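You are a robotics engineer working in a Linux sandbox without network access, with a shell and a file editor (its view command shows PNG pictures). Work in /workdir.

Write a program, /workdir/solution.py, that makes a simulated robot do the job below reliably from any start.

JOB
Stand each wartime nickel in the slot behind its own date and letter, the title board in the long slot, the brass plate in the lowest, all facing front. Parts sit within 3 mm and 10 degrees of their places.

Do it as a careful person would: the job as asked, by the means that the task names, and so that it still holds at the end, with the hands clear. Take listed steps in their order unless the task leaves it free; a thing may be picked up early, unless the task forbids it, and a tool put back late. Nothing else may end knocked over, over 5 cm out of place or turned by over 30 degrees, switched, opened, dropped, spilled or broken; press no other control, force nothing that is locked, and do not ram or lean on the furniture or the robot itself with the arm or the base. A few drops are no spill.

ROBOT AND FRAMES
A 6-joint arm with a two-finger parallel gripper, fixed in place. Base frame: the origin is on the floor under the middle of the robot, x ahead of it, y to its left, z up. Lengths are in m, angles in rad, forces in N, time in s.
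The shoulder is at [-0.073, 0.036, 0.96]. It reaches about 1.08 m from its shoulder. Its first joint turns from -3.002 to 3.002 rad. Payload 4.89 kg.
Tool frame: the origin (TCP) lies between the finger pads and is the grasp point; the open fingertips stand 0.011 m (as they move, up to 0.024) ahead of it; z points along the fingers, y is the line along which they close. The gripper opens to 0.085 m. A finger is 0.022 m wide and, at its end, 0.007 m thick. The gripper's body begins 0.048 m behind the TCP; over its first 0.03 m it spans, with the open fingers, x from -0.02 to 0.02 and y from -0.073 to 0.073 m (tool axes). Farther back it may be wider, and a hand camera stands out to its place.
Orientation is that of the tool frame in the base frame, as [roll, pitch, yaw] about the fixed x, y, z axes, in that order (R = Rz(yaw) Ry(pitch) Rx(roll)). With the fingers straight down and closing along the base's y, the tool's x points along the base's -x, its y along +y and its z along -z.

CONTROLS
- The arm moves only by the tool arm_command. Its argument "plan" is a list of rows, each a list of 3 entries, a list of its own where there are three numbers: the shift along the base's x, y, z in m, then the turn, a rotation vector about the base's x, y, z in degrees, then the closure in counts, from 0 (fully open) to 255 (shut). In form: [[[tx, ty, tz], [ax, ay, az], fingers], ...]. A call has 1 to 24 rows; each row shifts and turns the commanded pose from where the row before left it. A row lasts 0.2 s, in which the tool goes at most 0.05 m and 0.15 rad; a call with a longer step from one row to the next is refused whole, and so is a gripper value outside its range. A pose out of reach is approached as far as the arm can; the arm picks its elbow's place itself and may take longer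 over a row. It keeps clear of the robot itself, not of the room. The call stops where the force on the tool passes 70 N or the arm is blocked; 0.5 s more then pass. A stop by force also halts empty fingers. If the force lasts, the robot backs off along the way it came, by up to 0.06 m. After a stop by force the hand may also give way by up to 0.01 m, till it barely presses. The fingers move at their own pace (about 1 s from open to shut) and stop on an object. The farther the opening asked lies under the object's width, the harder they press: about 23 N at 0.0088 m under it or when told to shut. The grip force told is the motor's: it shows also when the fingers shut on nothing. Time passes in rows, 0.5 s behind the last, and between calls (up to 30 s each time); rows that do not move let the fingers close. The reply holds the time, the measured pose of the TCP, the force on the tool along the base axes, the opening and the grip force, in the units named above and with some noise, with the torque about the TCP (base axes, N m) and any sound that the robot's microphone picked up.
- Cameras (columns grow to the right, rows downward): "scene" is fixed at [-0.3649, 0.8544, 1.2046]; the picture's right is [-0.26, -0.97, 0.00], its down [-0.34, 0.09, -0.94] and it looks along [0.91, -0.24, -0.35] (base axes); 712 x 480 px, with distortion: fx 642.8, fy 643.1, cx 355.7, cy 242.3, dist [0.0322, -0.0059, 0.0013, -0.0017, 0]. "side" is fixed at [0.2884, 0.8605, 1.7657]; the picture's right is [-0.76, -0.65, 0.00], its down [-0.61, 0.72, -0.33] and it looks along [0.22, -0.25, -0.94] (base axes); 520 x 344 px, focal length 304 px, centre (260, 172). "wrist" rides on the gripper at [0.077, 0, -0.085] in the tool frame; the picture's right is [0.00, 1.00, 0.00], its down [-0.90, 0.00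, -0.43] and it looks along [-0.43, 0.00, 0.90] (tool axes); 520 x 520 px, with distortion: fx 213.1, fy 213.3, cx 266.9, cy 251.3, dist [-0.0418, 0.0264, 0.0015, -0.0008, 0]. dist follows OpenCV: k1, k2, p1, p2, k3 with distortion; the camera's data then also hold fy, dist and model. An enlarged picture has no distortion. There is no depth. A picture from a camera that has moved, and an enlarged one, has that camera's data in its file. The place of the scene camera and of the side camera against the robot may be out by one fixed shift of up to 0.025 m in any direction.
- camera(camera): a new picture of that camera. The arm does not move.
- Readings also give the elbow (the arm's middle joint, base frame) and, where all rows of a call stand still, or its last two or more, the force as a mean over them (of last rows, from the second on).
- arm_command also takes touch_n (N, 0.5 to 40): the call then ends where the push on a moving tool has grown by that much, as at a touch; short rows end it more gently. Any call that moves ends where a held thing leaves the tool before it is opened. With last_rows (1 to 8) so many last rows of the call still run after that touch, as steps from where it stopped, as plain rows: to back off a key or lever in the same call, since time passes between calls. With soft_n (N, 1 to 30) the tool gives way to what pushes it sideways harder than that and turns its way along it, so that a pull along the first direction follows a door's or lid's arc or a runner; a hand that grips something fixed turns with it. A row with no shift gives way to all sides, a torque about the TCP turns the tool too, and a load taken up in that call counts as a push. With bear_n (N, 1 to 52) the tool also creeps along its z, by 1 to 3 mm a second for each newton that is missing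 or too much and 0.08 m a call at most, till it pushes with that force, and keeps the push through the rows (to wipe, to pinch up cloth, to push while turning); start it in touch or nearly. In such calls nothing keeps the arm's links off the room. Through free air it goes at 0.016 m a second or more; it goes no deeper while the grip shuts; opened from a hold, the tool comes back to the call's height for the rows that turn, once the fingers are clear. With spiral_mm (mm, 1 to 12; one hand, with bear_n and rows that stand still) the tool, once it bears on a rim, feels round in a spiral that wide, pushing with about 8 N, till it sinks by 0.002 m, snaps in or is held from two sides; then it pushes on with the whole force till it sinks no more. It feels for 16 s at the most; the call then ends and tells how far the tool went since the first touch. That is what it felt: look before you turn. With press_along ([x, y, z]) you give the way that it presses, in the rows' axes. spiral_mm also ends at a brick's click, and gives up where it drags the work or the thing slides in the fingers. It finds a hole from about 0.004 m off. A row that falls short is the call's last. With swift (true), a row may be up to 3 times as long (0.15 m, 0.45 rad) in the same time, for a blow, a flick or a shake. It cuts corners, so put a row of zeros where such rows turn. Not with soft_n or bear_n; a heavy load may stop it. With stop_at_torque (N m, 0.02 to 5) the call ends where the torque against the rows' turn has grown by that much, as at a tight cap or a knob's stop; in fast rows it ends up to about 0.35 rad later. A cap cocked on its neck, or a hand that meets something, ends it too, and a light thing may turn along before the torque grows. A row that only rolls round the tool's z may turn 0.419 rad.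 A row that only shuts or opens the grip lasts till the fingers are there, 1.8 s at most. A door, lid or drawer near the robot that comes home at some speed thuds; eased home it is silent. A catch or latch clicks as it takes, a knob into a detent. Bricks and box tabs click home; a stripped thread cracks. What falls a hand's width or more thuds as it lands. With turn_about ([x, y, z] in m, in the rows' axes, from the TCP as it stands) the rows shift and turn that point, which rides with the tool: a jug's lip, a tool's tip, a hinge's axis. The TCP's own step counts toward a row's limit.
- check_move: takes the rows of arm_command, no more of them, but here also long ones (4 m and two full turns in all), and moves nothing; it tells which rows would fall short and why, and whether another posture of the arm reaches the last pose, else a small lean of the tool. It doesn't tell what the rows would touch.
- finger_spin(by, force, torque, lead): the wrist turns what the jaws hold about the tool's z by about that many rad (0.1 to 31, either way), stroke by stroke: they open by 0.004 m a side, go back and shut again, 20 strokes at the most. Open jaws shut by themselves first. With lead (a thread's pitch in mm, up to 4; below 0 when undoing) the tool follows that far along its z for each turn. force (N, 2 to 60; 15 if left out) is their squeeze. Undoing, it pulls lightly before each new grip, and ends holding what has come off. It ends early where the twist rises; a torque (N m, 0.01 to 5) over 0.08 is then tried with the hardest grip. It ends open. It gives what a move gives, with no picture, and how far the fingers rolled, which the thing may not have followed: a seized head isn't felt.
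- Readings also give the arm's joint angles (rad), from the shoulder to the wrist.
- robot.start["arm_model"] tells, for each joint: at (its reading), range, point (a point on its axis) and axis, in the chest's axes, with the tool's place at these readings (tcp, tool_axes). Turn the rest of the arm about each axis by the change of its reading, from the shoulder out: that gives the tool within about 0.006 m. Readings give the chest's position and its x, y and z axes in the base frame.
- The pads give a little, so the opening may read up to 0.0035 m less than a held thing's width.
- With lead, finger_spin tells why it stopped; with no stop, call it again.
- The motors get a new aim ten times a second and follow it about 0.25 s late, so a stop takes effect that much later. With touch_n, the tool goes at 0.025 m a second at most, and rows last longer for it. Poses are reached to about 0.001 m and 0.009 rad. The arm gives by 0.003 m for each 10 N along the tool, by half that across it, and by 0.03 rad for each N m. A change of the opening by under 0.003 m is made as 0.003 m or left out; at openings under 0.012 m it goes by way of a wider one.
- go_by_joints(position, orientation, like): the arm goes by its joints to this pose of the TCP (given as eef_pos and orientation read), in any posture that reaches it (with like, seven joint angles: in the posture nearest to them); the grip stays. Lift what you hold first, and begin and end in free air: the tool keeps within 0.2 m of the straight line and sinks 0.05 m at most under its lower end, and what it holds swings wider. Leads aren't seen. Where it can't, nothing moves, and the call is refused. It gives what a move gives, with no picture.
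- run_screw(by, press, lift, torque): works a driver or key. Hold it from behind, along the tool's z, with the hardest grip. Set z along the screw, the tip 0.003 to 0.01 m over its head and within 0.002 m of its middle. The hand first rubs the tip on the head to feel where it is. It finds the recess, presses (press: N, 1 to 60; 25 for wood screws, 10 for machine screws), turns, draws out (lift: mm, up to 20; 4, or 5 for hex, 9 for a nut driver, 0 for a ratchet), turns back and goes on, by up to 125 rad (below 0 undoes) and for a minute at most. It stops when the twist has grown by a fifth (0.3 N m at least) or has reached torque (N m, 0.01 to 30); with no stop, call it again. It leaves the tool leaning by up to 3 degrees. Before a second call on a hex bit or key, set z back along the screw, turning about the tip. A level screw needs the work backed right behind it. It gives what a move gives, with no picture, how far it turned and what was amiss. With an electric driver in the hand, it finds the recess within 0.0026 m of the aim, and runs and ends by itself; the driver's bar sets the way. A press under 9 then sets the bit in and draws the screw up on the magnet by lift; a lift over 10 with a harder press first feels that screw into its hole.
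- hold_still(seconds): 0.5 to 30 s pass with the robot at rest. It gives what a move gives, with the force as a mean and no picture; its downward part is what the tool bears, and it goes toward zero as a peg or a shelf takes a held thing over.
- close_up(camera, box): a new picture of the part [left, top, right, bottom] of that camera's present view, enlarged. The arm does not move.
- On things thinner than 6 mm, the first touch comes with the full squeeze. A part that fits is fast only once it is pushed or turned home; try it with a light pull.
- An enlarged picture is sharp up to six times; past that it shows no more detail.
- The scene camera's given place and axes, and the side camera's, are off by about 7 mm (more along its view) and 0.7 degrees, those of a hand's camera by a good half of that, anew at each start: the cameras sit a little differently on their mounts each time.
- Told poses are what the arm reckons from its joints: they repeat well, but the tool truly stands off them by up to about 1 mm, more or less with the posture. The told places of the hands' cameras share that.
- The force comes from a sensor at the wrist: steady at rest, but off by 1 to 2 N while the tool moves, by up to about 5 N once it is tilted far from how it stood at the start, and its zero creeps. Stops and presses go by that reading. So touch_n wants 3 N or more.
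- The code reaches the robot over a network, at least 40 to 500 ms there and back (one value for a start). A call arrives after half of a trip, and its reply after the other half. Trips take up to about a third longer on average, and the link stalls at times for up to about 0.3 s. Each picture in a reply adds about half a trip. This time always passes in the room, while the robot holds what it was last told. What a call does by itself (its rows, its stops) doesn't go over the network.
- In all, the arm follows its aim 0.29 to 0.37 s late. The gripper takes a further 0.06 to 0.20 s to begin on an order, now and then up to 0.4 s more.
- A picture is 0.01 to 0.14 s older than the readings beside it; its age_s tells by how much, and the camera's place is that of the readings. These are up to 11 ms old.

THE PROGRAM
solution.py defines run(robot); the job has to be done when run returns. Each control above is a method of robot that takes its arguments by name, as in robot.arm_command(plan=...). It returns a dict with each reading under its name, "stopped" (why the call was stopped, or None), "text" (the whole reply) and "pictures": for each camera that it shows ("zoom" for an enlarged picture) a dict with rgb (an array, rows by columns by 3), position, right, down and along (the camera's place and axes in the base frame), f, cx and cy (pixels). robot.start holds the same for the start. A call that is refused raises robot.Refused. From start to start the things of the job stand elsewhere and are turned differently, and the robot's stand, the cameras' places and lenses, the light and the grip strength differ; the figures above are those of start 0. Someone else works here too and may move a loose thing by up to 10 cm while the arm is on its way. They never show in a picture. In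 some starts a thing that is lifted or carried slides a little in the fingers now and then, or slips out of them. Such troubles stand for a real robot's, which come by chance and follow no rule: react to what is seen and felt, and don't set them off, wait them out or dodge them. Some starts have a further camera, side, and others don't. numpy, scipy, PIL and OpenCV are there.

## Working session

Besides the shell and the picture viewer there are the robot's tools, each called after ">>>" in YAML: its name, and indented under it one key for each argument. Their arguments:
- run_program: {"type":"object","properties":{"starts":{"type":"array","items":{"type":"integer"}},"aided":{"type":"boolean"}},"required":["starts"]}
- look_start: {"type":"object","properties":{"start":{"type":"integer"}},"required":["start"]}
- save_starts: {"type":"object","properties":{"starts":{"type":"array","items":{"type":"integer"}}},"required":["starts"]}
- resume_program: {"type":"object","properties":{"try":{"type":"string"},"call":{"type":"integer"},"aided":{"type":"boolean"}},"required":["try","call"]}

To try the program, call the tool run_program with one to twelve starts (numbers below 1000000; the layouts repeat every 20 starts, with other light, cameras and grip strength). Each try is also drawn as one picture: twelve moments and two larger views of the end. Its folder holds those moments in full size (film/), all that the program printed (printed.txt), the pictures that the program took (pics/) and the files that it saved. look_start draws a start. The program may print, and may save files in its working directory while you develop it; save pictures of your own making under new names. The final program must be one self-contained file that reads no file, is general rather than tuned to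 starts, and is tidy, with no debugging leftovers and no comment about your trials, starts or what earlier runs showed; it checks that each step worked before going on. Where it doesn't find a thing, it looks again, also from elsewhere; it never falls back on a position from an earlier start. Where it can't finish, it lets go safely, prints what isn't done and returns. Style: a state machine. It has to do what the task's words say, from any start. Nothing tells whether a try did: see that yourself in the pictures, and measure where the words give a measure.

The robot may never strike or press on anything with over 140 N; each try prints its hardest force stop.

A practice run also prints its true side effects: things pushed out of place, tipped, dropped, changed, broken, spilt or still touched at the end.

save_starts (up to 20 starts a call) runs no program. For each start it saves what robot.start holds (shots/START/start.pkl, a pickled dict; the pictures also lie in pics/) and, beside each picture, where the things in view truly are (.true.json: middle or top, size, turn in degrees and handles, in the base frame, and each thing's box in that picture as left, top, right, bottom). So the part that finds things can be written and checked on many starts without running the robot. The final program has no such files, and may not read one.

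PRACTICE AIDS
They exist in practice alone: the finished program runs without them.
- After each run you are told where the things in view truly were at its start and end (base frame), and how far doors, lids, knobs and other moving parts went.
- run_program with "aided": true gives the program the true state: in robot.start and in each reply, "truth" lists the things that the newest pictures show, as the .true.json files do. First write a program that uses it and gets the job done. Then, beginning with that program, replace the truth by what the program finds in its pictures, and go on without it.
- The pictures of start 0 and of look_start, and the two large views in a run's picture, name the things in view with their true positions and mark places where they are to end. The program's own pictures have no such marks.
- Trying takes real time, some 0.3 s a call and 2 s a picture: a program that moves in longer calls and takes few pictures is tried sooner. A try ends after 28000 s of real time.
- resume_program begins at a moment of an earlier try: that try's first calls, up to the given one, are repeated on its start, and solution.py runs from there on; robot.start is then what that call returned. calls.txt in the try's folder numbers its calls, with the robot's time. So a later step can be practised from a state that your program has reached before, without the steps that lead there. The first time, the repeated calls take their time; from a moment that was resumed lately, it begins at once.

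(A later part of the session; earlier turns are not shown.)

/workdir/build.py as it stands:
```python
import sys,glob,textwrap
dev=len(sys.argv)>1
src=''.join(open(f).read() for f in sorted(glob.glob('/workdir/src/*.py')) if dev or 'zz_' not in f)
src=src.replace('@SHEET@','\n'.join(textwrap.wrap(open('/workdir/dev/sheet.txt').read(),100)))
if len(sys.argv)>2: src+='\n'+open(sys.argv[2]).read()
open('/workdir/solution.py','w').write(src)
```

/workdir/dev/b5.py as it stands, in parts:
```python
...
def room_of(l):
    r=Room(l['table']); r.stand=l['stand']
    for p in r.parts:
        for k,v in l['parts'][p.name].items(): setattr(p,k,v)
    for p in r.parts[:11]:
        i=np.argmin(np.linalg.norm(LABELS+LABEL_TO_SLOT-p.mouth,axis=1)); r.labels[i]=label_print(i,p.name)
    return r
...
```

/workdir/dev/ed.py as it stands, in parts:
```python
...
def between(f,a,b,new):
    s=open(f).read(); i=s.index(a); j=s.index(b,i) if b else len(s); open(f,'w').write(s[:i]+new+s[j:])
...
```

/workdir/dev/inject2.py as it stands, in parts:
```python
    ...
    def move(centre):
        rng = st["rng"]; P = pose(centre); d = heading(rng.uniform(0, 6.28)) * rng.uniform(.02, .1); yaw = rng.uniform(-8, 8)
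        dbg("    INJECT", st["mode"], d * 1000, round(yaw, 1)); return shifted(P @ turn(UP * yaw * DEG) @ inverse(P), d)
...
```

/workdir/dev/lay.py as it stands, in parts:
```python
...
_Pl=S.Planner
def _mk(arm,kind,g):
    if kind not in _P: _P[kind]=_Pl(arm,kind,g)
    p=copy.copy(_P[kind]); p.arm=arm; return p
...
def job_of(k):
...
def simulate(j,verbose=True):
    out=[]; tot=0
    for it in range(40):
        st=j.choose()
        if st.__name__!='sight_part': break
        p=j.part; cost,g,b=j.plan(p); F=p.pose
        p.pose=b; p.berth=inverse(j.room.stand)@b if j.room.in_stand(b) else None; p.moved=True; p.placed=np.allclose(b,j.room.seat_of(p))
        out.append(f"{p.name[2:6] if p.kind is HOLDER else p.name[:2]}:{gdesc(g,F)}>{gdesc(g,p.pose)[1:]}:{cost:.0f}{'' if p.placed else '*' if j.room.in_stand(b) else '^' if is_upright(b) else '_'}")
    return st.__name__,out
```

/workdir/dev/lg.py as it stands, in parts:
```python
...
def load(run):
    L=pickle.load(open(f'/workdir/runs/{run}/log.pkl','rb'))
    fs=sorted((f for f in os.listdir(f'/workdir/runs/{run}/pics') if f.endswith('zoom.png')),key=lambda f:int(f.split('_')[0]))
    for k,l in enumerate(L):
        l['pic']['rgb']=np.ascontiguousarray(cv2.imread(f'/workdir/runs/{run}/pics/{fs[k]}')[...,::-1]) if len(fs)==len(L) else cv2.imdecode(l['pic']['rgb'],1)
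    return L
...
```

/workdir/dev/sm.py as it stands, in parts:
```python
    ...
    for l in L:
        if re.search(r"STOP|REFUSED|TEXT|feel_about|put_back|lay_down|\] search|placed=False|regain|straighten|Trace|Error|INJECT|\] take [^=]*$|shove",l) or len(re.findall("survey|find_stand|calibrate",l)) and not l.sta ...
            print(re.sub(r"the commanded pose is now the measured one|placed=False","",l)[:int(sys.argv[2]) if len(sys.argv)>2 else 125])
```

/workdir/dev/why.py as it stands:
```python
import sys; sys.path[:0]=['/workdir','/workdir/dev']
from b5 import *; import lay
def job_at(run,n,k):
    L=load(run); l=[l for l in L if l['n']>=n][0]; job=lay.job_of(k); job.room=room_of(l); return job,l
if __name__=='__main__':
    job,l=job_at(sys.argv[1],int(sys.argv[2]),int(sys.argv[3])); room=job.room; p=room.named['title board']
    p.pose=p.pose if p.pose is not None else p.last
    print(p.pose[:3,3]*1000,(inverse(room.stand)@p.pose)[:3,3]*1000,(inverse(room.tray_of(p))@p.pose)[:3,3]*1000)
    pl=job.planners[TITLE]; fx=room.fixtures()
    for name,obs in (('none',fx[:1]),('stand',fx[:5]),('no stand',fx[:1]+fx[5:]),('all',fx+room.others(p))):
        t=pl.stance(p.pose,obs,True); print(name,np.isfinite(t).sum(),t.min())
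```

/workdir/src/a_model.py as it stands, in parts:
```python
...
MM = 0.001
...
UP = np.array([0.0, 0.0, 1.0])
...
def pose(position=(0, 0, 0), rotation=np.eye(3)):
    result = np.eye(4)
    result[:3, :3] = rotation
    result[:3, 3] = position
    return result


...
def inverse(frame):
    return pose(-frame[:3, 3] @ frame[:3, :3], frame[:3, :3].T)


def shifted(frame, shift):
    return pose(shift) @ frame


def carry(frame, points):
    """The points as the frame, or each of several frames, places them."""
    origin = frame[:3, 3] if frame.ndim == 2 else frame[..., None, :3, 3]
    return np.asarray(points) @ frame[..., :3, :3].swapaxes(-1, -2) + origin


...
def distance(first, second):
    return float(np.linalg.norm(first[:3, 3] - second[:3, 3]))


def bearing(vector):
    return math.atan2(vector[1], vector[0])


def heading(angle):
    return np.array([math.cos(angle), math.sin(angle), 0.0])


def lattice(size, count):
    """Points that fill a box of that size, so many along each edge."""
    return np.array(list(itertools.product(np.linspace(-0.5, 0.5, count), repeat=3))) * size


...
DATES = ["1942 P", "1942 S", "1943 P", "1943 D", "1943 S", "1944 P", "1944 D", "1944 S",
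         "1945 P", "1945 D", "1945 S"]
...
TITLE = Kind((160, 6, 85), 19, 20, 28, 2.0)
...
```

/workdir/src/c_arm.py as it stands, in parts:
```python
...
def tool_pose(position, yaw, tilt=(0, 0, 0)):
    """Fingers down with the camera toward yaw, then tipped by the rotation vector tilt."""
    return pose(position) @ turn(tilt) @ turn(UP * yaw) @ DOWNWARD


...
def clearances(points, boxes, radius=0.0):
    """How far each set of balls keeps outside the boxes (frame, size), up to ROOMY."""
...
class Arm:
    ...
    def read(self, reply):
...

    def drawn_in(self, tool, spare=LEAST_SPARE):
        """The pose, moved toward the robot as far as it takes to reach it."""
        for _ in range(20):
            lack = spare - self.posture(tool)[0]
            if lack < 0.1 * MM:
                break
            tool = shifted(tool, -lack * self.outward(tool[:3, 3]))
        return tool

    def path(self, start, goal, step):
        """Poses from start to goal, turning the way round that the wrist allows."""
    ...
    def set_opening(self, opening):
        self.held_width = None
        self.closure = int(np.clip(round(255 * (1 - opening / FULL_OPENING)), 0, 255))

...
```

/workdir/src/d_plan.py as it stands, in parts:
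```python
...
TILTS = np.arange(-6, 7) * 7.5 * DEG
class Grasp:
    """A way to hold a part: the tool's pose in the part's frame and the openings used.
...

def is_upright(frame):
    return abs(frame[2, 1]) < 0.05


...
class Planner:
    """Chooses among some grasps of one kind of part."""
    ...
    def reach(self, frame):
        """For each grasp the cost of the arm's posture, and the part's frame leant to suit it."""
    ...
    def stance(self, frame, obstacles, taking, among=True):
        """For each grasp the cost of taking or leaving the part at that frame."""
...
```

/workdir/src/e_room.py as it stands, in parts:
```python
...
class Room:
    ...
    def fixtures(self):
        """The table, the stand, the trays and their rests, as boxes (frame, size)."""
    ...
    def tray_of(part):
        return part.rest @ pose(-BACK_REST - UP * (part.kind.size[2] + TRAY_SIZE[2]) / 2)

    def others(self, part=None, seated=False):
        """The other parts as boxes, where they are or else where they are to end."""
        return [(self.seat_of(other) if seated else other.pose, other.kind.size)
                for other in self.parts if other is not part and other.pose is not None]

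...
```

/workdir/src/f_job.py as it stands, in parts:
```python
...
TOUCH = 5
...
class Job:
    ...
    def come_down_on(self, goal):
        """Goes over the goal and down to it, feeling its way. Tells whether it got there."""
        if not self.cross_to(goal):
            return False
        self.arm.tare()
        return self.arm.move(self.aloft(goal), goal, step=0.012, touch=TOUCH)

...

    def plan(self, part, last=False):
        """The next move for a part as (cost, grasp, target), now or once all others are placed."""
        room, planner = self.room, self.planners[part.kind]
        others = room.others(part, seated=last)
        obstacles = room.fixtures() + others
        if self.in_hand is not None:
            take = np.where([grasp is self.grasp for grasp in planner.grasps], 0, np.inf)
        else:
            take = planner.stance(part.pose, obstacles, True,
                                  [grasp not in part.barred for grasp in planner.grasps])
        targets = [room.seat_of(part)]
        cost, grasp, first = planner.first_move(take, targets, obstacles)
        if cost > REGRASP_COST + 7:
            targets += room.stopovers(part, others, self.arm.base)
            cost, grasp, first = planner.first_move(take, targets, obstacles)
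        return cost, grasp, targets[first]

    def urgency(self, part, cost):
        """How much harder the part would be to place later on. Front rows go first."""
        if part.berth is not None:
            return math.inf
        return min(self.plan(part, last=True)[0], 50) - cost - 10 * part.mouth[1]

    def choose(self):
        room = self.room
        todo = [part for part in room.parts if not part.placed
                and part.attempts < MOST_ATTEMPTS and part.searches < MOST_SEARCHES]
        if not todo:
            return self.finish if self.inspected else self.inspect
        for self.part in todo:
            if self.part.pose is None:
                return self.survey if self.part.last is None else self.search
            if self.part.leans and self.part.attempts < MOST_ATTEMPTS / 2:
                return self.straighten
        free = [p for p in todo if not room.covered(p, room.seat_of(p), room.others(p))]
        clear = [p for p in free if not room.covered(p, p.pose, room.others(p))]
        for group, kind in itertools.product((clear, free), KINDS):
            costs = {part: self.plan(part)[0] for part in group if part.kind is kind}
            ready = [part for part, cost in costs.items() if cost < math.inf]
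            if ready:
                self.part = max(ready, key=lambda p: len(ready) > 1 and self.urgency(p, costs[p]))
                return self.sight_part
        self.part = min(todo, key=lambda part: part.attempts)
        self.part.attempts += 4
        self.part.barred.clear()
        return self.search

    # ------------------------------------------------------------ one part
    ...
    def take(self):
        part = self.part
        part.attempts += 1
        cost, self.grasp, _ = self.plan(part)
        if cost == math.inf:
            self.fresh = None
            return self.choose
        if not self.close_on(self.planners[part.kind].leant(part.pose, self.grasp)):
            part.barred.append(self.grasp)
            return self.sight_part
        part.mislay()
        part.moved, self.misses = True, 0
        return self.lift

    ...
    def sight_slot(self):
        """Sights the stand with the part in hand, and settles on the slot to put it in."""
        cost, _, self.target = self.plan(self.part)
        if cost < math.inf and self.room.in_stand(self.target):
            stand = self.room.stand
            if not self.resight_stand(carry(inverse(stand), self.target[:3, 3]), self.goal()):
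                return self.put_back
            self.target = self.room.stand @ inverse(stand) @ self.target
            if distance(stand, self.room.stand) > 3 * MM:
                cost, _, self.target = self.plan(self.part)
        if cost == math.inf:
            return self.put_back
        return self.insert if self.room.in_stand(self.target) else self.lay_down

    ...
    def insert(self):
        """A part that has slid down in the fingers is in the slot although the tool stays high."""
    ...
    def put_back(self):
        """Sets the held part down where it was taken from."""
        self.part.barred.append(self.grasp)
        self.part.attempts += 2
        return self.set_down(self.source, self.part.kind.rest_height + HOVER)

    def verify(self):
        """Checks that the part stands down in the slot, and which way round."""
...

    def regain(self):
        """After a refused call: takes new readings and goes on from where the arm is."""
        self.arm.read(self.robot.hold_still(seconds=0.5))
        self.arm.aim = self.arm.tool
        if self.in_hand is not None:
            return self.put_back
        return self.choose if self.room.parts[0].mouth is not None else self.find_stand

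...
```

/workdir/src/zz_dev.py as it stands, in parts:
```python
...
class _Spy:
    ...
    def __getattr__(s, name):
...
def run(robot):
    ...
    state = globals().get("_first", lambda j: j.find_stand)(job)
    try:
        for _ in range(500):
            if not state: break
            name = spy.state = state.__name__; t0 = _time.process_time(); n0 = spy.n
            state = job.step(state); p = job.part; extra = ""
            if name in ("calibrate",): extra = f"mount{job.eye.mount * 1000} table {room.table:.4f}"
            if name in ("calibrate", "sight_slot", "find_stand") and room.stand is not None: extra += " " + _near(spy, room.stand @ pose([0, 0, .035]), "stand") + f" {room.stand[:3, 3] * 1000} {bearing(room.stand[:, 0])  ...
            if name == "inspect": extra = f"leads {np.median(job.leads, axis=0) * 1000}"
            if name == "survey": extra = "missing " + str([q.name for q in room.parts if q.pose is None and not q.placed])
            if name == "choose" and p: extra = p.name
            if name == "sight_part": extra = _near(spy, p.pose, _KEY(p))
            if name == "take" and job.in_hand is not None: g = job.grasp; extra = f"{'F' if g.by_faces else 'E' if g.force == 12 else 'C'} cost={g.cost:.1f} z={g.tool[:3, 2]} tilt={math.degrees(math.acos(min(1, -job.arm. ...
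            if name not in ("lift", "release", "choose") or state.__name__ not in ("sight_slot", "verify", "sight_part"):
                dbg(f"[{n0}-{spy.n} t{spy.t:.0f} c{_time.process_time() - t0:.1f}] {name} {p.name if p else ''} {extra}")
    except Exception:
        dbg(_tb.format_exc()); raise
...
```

```bash
cd /workdir && grep -H -A3 "left the tool" runs/01[02467]*/dev.txt | grep -E "left the tool|noted" | sed -E 's/runs\/0//; s/\/dev.txt.//; s/stopped in//; s/the held thing left the tool.*; //; s/placed=False//; s/err\[[^]]*\]//' | cut -c1-130; python3 -c "import mujoco" 2>&1 | tail -1
```

```text
10_start4   STOP 40  row 6: the commanded pose is now the measured one
10_start4   STOP 144  row 9: the commanded pose is now the measured one
10_start4   STOP 211  row 6: the commanded pose is now the measured one
10_start5   STOP 248  row 6: the commanded pose is now the measured one
12_start0   STOP 121 insert  row 4: the commanded pose is now the measured one [459.  662.7 915.8] [0.6, 0.5, -0.2]
12_start0   STOP 344 lift  row 3: the commanded pose is now the measured one [361.9 919.8 816.4] [-1.1, -0.8, 0.3]
12_start4   STOP 555 sight_slot  row 7: the commanded pose is now the measured one [459.3 605.6 959. ] [-0.7, 0.2, -1.2]
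12_start5   STOP 183 sight_slot  row 7: the commanded pose is now the measured one [306.1 769.8 946.9] [0.4, 1.4, 0.2]
12_start5   STOP 769 insert  row 9: the commanded pose is now the measured one [370.9 540.7 881.6] [0.9, 0.3, 0.6]
12_start5   STOP 793 insert  row 6: the commanded pose is now the measured one [363.9 548.6 911.2] [1.4, 0.7, 0.2]
12_start5   STOP 1035 sight_slot  row 6: the commanded pose is now the measured one [373.1 541.7 954.5] [0.9, 0.4, 1.3]
14_start10   STOP 34 insert  row 11: the commanded pose is now the measured one [500.7 592.7 929.4] [0.3, -0.2, -0.3]
14_start14   STOP 289 sight_slot  row 12: the commanded pose is now the measured one [361.  663.4 953.1] [0.1, 0.4, 0.4]
16_start38   STOP 309 sight_slot  row 5: the commanded pose is now the measured one [795.3 349.8 940.6] [-0.5, -0.3, -0.4]
16_start39   STOP 139 insert  row 3: the commanded pose is now the measured one [488.8 573.5 918.9] [-0.5, 0.0, -0.3]
16_start39   STOP 233 insert  row 5: the commanded pose is now the measured one [521.  607.9 905.5] [-0.8, -0.5, -0.1]
16_start47   STOP 225 sight_slot  row 6: the commanded pose is now the measured one [330.8 744.6 942.4] [1.0, 1.2, 0.6]
17_start38   STOP 387 sight_slot  row 3: the commanded pose is now the measured one [847.  395.  941.1] [-0.9, -0.4, 0.1]
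17_start53   STOP 385 sight_slot  row 19: the commanded pose is now the measured one [626.2 397.7 973.9] [0.0, -0.4, 0.5]
```

```bash
cd /workdir && cp -r src old/src_v5 && cat > /tmp/e5.py <<'E'
import sys; sys.path.insert(0,'/workdir/dev'); from ed import *
sub(D,'''def is_upright(frame):''','''def pushes_of(frame, edge, way, outward):
    """Poses of the shut hand behind that edge of a fallen part, for pushing it that way."""
    for quarter, tilt, rise in itertools.product(range(4), TILTS[6:11:2], (0, 3 * MM, 6 * MM)):
        tip = tool_pose(edge - way * 17 * MM + UP * rise, bearing(way) + quarter * math.pi / 2,
                        np.cross(outward, UP) * tilt)
        yield Grasp(inverse(frame) @ tip, 0, False, 0, 0)


def is_upright(frame):''')
sub(J,'''        self.part.attempts += 4
        self.part.barred.clear()
        return self.search
''','''        self.part.attempts += 2
        self.part.barred.clear()
        return self.shove if self.part.moved and self.part.berth is None else self.search
''')
sub(J,'''    def regain(self):''','''    def ways_to_shove(self, part):
        """The free pushes along a part's own axes, as (cost, tool's pose, shift).

        None leads toward the robot, where the table ends.
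        """
        start, obstacles = part.pose, self.room.fixtures() + self.room.others(part)
        outward = self.arm.outward(start[:3, 3])
        for axis, sign in itertools.product((0, 2), (-1, 1)):
            along = sign * start[:3, axis]
            way = heading(bearing(along))
            if abs(along[2]) > 0.8 or way @ outward < -0.5:
                continue
            edge = start[:3, 3] - along * part.kind.size[axis] / 2
            planner = Planner(self.arm, part.kind, pushes_of(start, edge, way, outward))
            costs = planner.stance(start, obstacles, True)
            for travel in np.linspace(0.2, 1, 5) * min(2 * part.kind.size[0], 0.14):
                frame = shifted(start, way * travel)
                costs = np.maximum(costs, planner.stance(frame, obstacles, True))
                body = carry(shifted(frame, UP * 2 * MM), lattice(0.9 * part.kind.size, 13))
                if costs.min() == math.inf or clearances(body, obstacles) < -1.5 * MM:
                    break
                onward = min(self.plan(part, frame)[0], self.chance.uniform(80, 100) - 100 * travel)
                yield onward + 20 * travel, start @ planner.tools[costs.argmin()], way * travel

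    def shove(self):
        """Pushes a fallen part that no grasp fits toward a place where one does."""
        arm, part = self.arm, self.part
        cost, tool, shift = min(self.ways_to_shove(part), key=lambda option: option[0],
                                default=(math.inf, None, None))
        arm.set_opening(0)
        if cost < math.inf and self.come_down_on(shifted(tool, UP * 8 * MM)):
            arm.move(shifted(tool, -UP * 7 * MM), step=1.5 * MM, rest=0, touch=TOUCH)
            behind = shifted(tool, UP * ((arm.tool - tool)[2, 3] + 2 * MM))
            arm.move(behind)
            arm.move(shifted(behind, shift * (1 + 6 * MM / np.linalg.norm(shift))), step=5 * MM,
                     touch=1.5 * TOUCH)
            part.pose = shifted(part.pose, (arm.tool - behind)[:3, 3])
            arm.move(shifted(arm.aim, -shift * 5 * MM / np.linalg.norm(shift)))
        return self.search

    def regain(self):''')
sub(J,'''    def plan(self, part, last=False):
        """The next move for a part as (cost, grasp, target), now or once all others are placed."""
''','''    def plan(self, part, frame, last=False):
        """The next move for a part at that frame, or in hand, as (cost, grasp, target).

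        With last, it is planned as though all the other parts were placed.
        """
''')
sub(J,"take = planner.stance(part.pose, obstacles, True,","take = planner.stance(frame, obstacles, True,")
sub(J,"self.plan(part, last=True)","self.plan(part, part.pose, last=True)")
sub(J,"{part: self.plan(part)[0] for part in group if part.kind is kind}","{p: self.plan(p, p.pose)[0] for p in group if p.kind is kind}")
sub(J,"cost, self.grasp, _ = self.plan(part)","cost, self.grasp, _ = self.plan(part, part.pose)")
sub(J,"self.plan(self.part)","self.plan(self.part, None)",2)
sub('/workdir/dev/lay.py',"j.plan(p)","j.plan(p,p.pose)")
E
python3 /tmp/e5.py && python3 build.py && grep -n "self.plan(" src/f_job.py && cat > /tmp/sh.py <<'E'
import sys; sys.path[:0]=['/workdir','/workdir/dev']
from why import *
def show(job,p):
    t=time.time(); o=sorted(job.ways_to_shove(p),key=lambda o:o[0])
    print(f"  plan {job.plan(p,p.pose)[0]:.0f} up{-p.pose[2,1]:.2f} tray{(inverse(job.room.tray_of(p))@p.pose)[:3,3]*1000} {time.time()-t:.0f}s",[(round(c),tuple((s@p.pose[:3,:3]*1000).round().astype(int).tolist())) for c,_,s in o[:6]])
job,l=job_at('017_start53',424,13); p=job.room.named['title board']; p.pose=p.pose if p.pose is not None else p.last; show(job,p)
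for s in (1,2,7,8,9,12):
    L=load(f'015_start{s}'); l=[l for l in L if l['state']=='search' and l['part']=='title board'][-1]
    job=lay.job_of(s); job.room=room_of(L[-1]); p=job.room.named['title board']; print(s,p.placed)
    if not p.placed: p.pose=p.pose if p.pose is not None else p.last; show(job,p)
E
OMP_NUM_THREADS=1 timeout 550 python3 /tmp/sh.py
```

```text
264:        return min(self.plan(part, part.pose, last=True)[0], 50) - cost - 10 * part.mouth[1]
280:            costs = {p: self.plan(p, p.pose)[0] for p in group if p.kind is kind}
335:        cost, self.grasp, _ = self.plan(part, part.pose)
366:        cost, _, self.target = self.plan(self.part, None)
373:                cost, _, self.target = self.plan(self.part, None)
515:                onward = min(self.plan(part, frame)[0], self.chance.uniform(80, 100) - 100 * travel)
  plan inf up-1.00 tray[-165.27   87.81    1.14] 0s []
1 False
  plan inf up0.93 tray[-27.96 111.37  15.15] 0s []
2 False
  plan inf up0.92 tray[-4.26 46.6  23.24] 0s []
7 True
8 True
9 True
12 False
  plan 20 up-1.00 tray[-49.18 -82.63  16.37] 3s [(21, (28, 0, 0)), (22, (56, 1, 0)), (23, (0, 0, -28)), (23, (112, 1, 0)), (24, (140, 2, 0)), (24, (84, 1, 0))]
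```

```bash
cd /workdir && cat > /tmp/sh2.py <<'E'
import sys; sys.path[:0]=['/workdir','/workdir/dev']
from why import *
def dbg(self,part):
        start, obstacles = part.pose, self.room.fixtures() + self.room.others(part)
        outward = self.arm.outward(start[:3, 3])
        for axis, sign in itertools.product((0, 2), (-1, 1)):
            along = sign * start[:3, axis]; way = heading(bearing(along))
            edge = start[:3, 3] - along * part.kind.size[axis] / 2
            planner = Planner(self.arm, part.kind, pushes_of(start, edge, way, outward))
            rs=[planner.stance(shifted(start,way*t), obstacles, True).min() for t in (0,.028,.056)]
            b=[clearances(carry(shifted(start, way*t+UP * 2 * MM), lattice(0.9 * part.kind.size, 13)),obstacles)*1000 for t in (0,.028,.056,.1)]
            print('  ',axis,sign,round(way@outward,2),len(planner.grasps),'reach',planner.reach(start)[0].min().round(1),np.array(rs),np.array(b))
job,l=job_at('017_start53',424,13); p=job.room.named['title board']; p.pose=p.pose if p.pose is not None else p.last; dbg(job,p); print(job.room.table)
for s in (1,2):
    L=load(f'015_start{s}'); job=lay.job_of(s); job.room=room_of(L[-1]); p=job.room.named['title board']; p.pose=p.pose if p.pose is not None else p.last; print(s, (inverse(job.room.tray_of(p))@p.pose)[:3]); dbg(job,p)
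E
OMP_NUM_THREADS=1 timeout 550 python3 /tmp/sh2.py
```

```text
   0 -1 0.99 36 reach 0.0 [0. 0. 0.] [0.82 0.82 0.82 0.82]
   0 1 -0.99 28 reach 0.0 [0. 0. 0.] [0.82 0.82 0.82 0.55]
   2 -1 0.11 36 reach 0.0 [ inf 2.46 0.  ] [ 0.82 -3.99 -4.   -4.  ]
   2 1 -0.11 36 reach 0.0 [1.6 0.  0. ] [ 0.82 -9.6  -9.25 -8.69]
0.761060039089233
1 [[ 1.   -0.    0.   -0.03]
 [-0.   -0.36  0.93  0.11]
 [ 0.   -0.93 -0.36  0.02]]
   0 -1 -0.21 34 reach 0.0 [0. 0. 0.] [  4.2    4.21   4.21 -16.68]
   0 1 0.21 36 reach 0.0 [0. 0. 0.] [4.2  4.19 4.19 4.19]
   2 -1 -0.98 22 reach 0.5 [0.5 0.  0. ] [ 4.2  -4.86 -7.97 -2.98]
   2 1 0.98 36 reach 0.0 [0. 0. 0.] [4.2  4.27 4.27 4.27]
2 [[ 1.   -0.    0.   -0.  ]
 [-0.    0.38  0.92  0.05]
 [-0.   -0.92  0.38  0.02]]
   0 -1 -0.37 34 reach 0.5 [0.5 0.5 0. ] [1.7  1.7  1.69 1.7 ]
   0 1 0.37 36 reach 0.0 [0. 0. 0.] [1.7  1.69 3.62 3.66]
   2 -1 -0.93 32 reach 0.5 [0.5 0.5 0. ] [ 1.7  -0.71  3.98  0.16]
   2 1 0.93 36 reach 0.0 [ inf 1.48 1.59] [ 1.7  -3.97 -7.05  5.  ]
```

```bash
cd /workdir && sed -i 's/^def _mk(arm,kind,g):/def _mk(arm,kind,g):\n    if g.__name__!="grasps_of": return _Pl(arm,kind,g)/' dev/lay.py && OMP_NUM_THREADS=1 timeout 550 python3 /tmp/sh.py
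```

```text
  plan inf up-1.00 tray[-165.27   87.81    1.14] 2s [(28, (-84, -1, 0)), (29, (-112, -1, 0)), (29, (-140, -2, 0)), (39, (-28, 0, 0)), (39, (-56, -1, 0))]
1 False
  plan inf up0.93 tray[-27.96 111.37  15.15] 5s [(71, (0, -40, 105)), (74, (-84, 0, 0)), (78, (28, 0, 0)), (81, (-56, 0, 0)), (83, (112, 0, 0)), (83, (140, 0, 0))]
2 False
  plan inf up0.92 tray[-4.26 46.6  23.24] 3s [(28, (140, 0, 0)), (29, (56, 0, 0)), (30, (84, 0, 0)), (30, (112, 0, 0)), (71, (-112, 0, 0)), (74, (-84, 0, 0))]
7 True
8 True
9 True
12 False
  plan 20 up-1.00 tray[-49.18 -82.63  16.37] 3s [(21, (28, 0, 0)), (22, (56, 1, 0)), (23, (0, 0, -28)), (23, (112, 1, 0)), (24, (140, 2, 0)), (24, (84, 1, 0))]
```

```bash
cd /workdir && cat > /tmp/e6.py <<'E'
import sys; sys.path.insert(0,'/workdir/dev'); from ed import *
between(J,'''    def ways_to_shove(self, part):''','''    def shove(self):''','''    def ways_to_shove(self, part):
        """The pushes along a part's own axes, as (cost, tool's pose, shift).

        None ends much nearer the robot than the stand is, for there the table ends.
        """
        start, obstacles = part.pose, self.room.fixtures() + self.room.others(part)
        nearest = min(self.arm.radius(self.room.stand), self.arm.radius(start) - 0.03)
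        for axis, sign in itertools.product((0, 2), (-1, 1)):
            along = sign * start[:3, axis]
            if abs(along[2]) > 0.8:
                continue
            way, edge = heading(bearing(along)), start[:3, 3] - along * part.kind.size[axis] / 2
            planner = Planner(self.arm, part.kind,
                              pushes_of(start, edge, way, self.arm.outward(edge)))
            costs = planner.stance(start, obstacles, True)
            for travel in np.linspace(0.2, 1, 5) * min(2 * part.kind.size[0], 0.14):
                frame = shifted(start, way * travel)
                costs = np.maximum(costs, planner.stance(frame, obstacles, True))
                if costs.min() == math.inf or self.arm.radius(frame) < nearest:
                    break
                body = carry(shifted(frame, UP * 2 * MM), lattice(0.9 * part.kind.size, 13))
                blocked = clearances(body, obstacles) < -1.5 * MM
                cost = math.inf if blocked else self.plan(part, frame)[0] + 20 * travel
                guess = self.chance.uniform(0, 15) + 200 * self.arm.radius(frame) - 100 * travel
                yield min(cost, guess), start @ planner.tools[costs.argmin()], way * travel
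                if blocked:
                    break

''')
sub(C,'''    def drawn_in(''','''    def radius(self, frame):
        return math.hypot(*(frame[:2, 3] - self.base[:2]))

    def drawn_in(''')
sub(Z,'''            if name == "inspect": extra''','''            if name == "shove": extra = f"to {p.pose[:3, 3] * 1000}"
            if name == "inspect": extra''')
E
python3 /tmp/e6.py && cat > dev/inject3.py <<'E'
def _first(job):
    room, arm, spy = job.room, job.arm, job.robot; real = spy.r.arm_command; st = dict(left=None, done=[])
    rng = np.random.default_rng(int(spy.start["pictures"]["scene"]["rgb"].astype(float).mean() * 1000)); victim = DATES[rng.integers(11)]
    lift0 = job.lift
    def lift():
        p = job.part; st["left"] = None
        again = p.kind is TITLE and st["done"].count(p.name) < 3 and job.source[2, 2] < -.5 and is_upright(p.last)and p.berth is None and distance(p.last, p.rest) < .01
        if again or p.name in ("brass plate", victim) and p.name not in st["done"]:
            st["done"].append(p.name); st["left"] = int(rng.integers(7, 40))
        return lift0()
    job.lift = lift
    def arm_command(**kw):
        if st["left"] is None or job.in_hand is None or spy.state not in ("lift", "sight_slot", "insert") or "bear_n" in kw: return spy.__getattr__("arm_command")(**kw)
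        rows = kw["plan"]; moving = [i for i, r in enumerate(rows) if np.abs(r[0]).sum() + np.abs(r[1]).sum() / 100 > .003]
        if st["left"] >= len(moving): st["left"] -= len(moving); return spy.__getattr__("arm_command")(**kw)
        k = moving[st["left"]]; st["left"] = None; c = max(arm.closure - 60, 0); k0 = max(k - 2, 0)
        rep = spy.__getattr__("arm_command")(plan=rows[:k0] + [[r[0], r[1], c] for r in rows[k0:k + 2]])
        arm.held_width = None; arm.closure = c; arm.read(rep); arm.aim = arm.tool
        dbg("    INJECT drop", job.part.name, spy.state, (inverse(room.stand) @ arm.tool)[:3, 3] * 1000); raise Slipped
    spy.arm_command = arm_command
    return job.find_stand
E
python3 build.py && OMP_NUM_THREADS=1 timeout 550 python3 /tmp/sh.py; python3 build.py dev dev/inject3.py
```

```text
  plan inf up-1.00 tray[-165.27   87.81    1.14] 2s [(28, (-84, -1, 0)), (29, (-112, -1, 0)), (29, (-140, -2, 0)), (39, (-28, 0, 0)), (39, (-56, -1, 0)), (138, (84, 1, 0))]
1 False
  plan inf up0.93 tray[-27.96 111.37  15.15] 5s [(159, (-112, 0, 0)), (163, (-84, 0, 0)), (170, (-56, 0, 0)), (175, (140, 0, 0)), (178, (84, 0, 0)), (179, (0, -20, 52))]
2 False
  plan inf up0.92 tray[-4.26 46.6  23.24] 4s [(28, (140, 0, 0)), (29, (0, -11, -26)), (29, (56, 0, 0)), (30, (84, 0, 0)), (30, (112, 0, 0)), (158, (-112, 0, 0))]
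7 True
8 True
9 True
12 False
  plan 20 up-1.00 tray[-49.18 -82.63  16.37] 4s [(21, (-28, 0, 0)), (21, (28, 0, 0)), (21, (-56, -1, 0)), (22, (56, 1, 0)), (23, (0, 0, 28)), (23, (0, 0, -28))]
```

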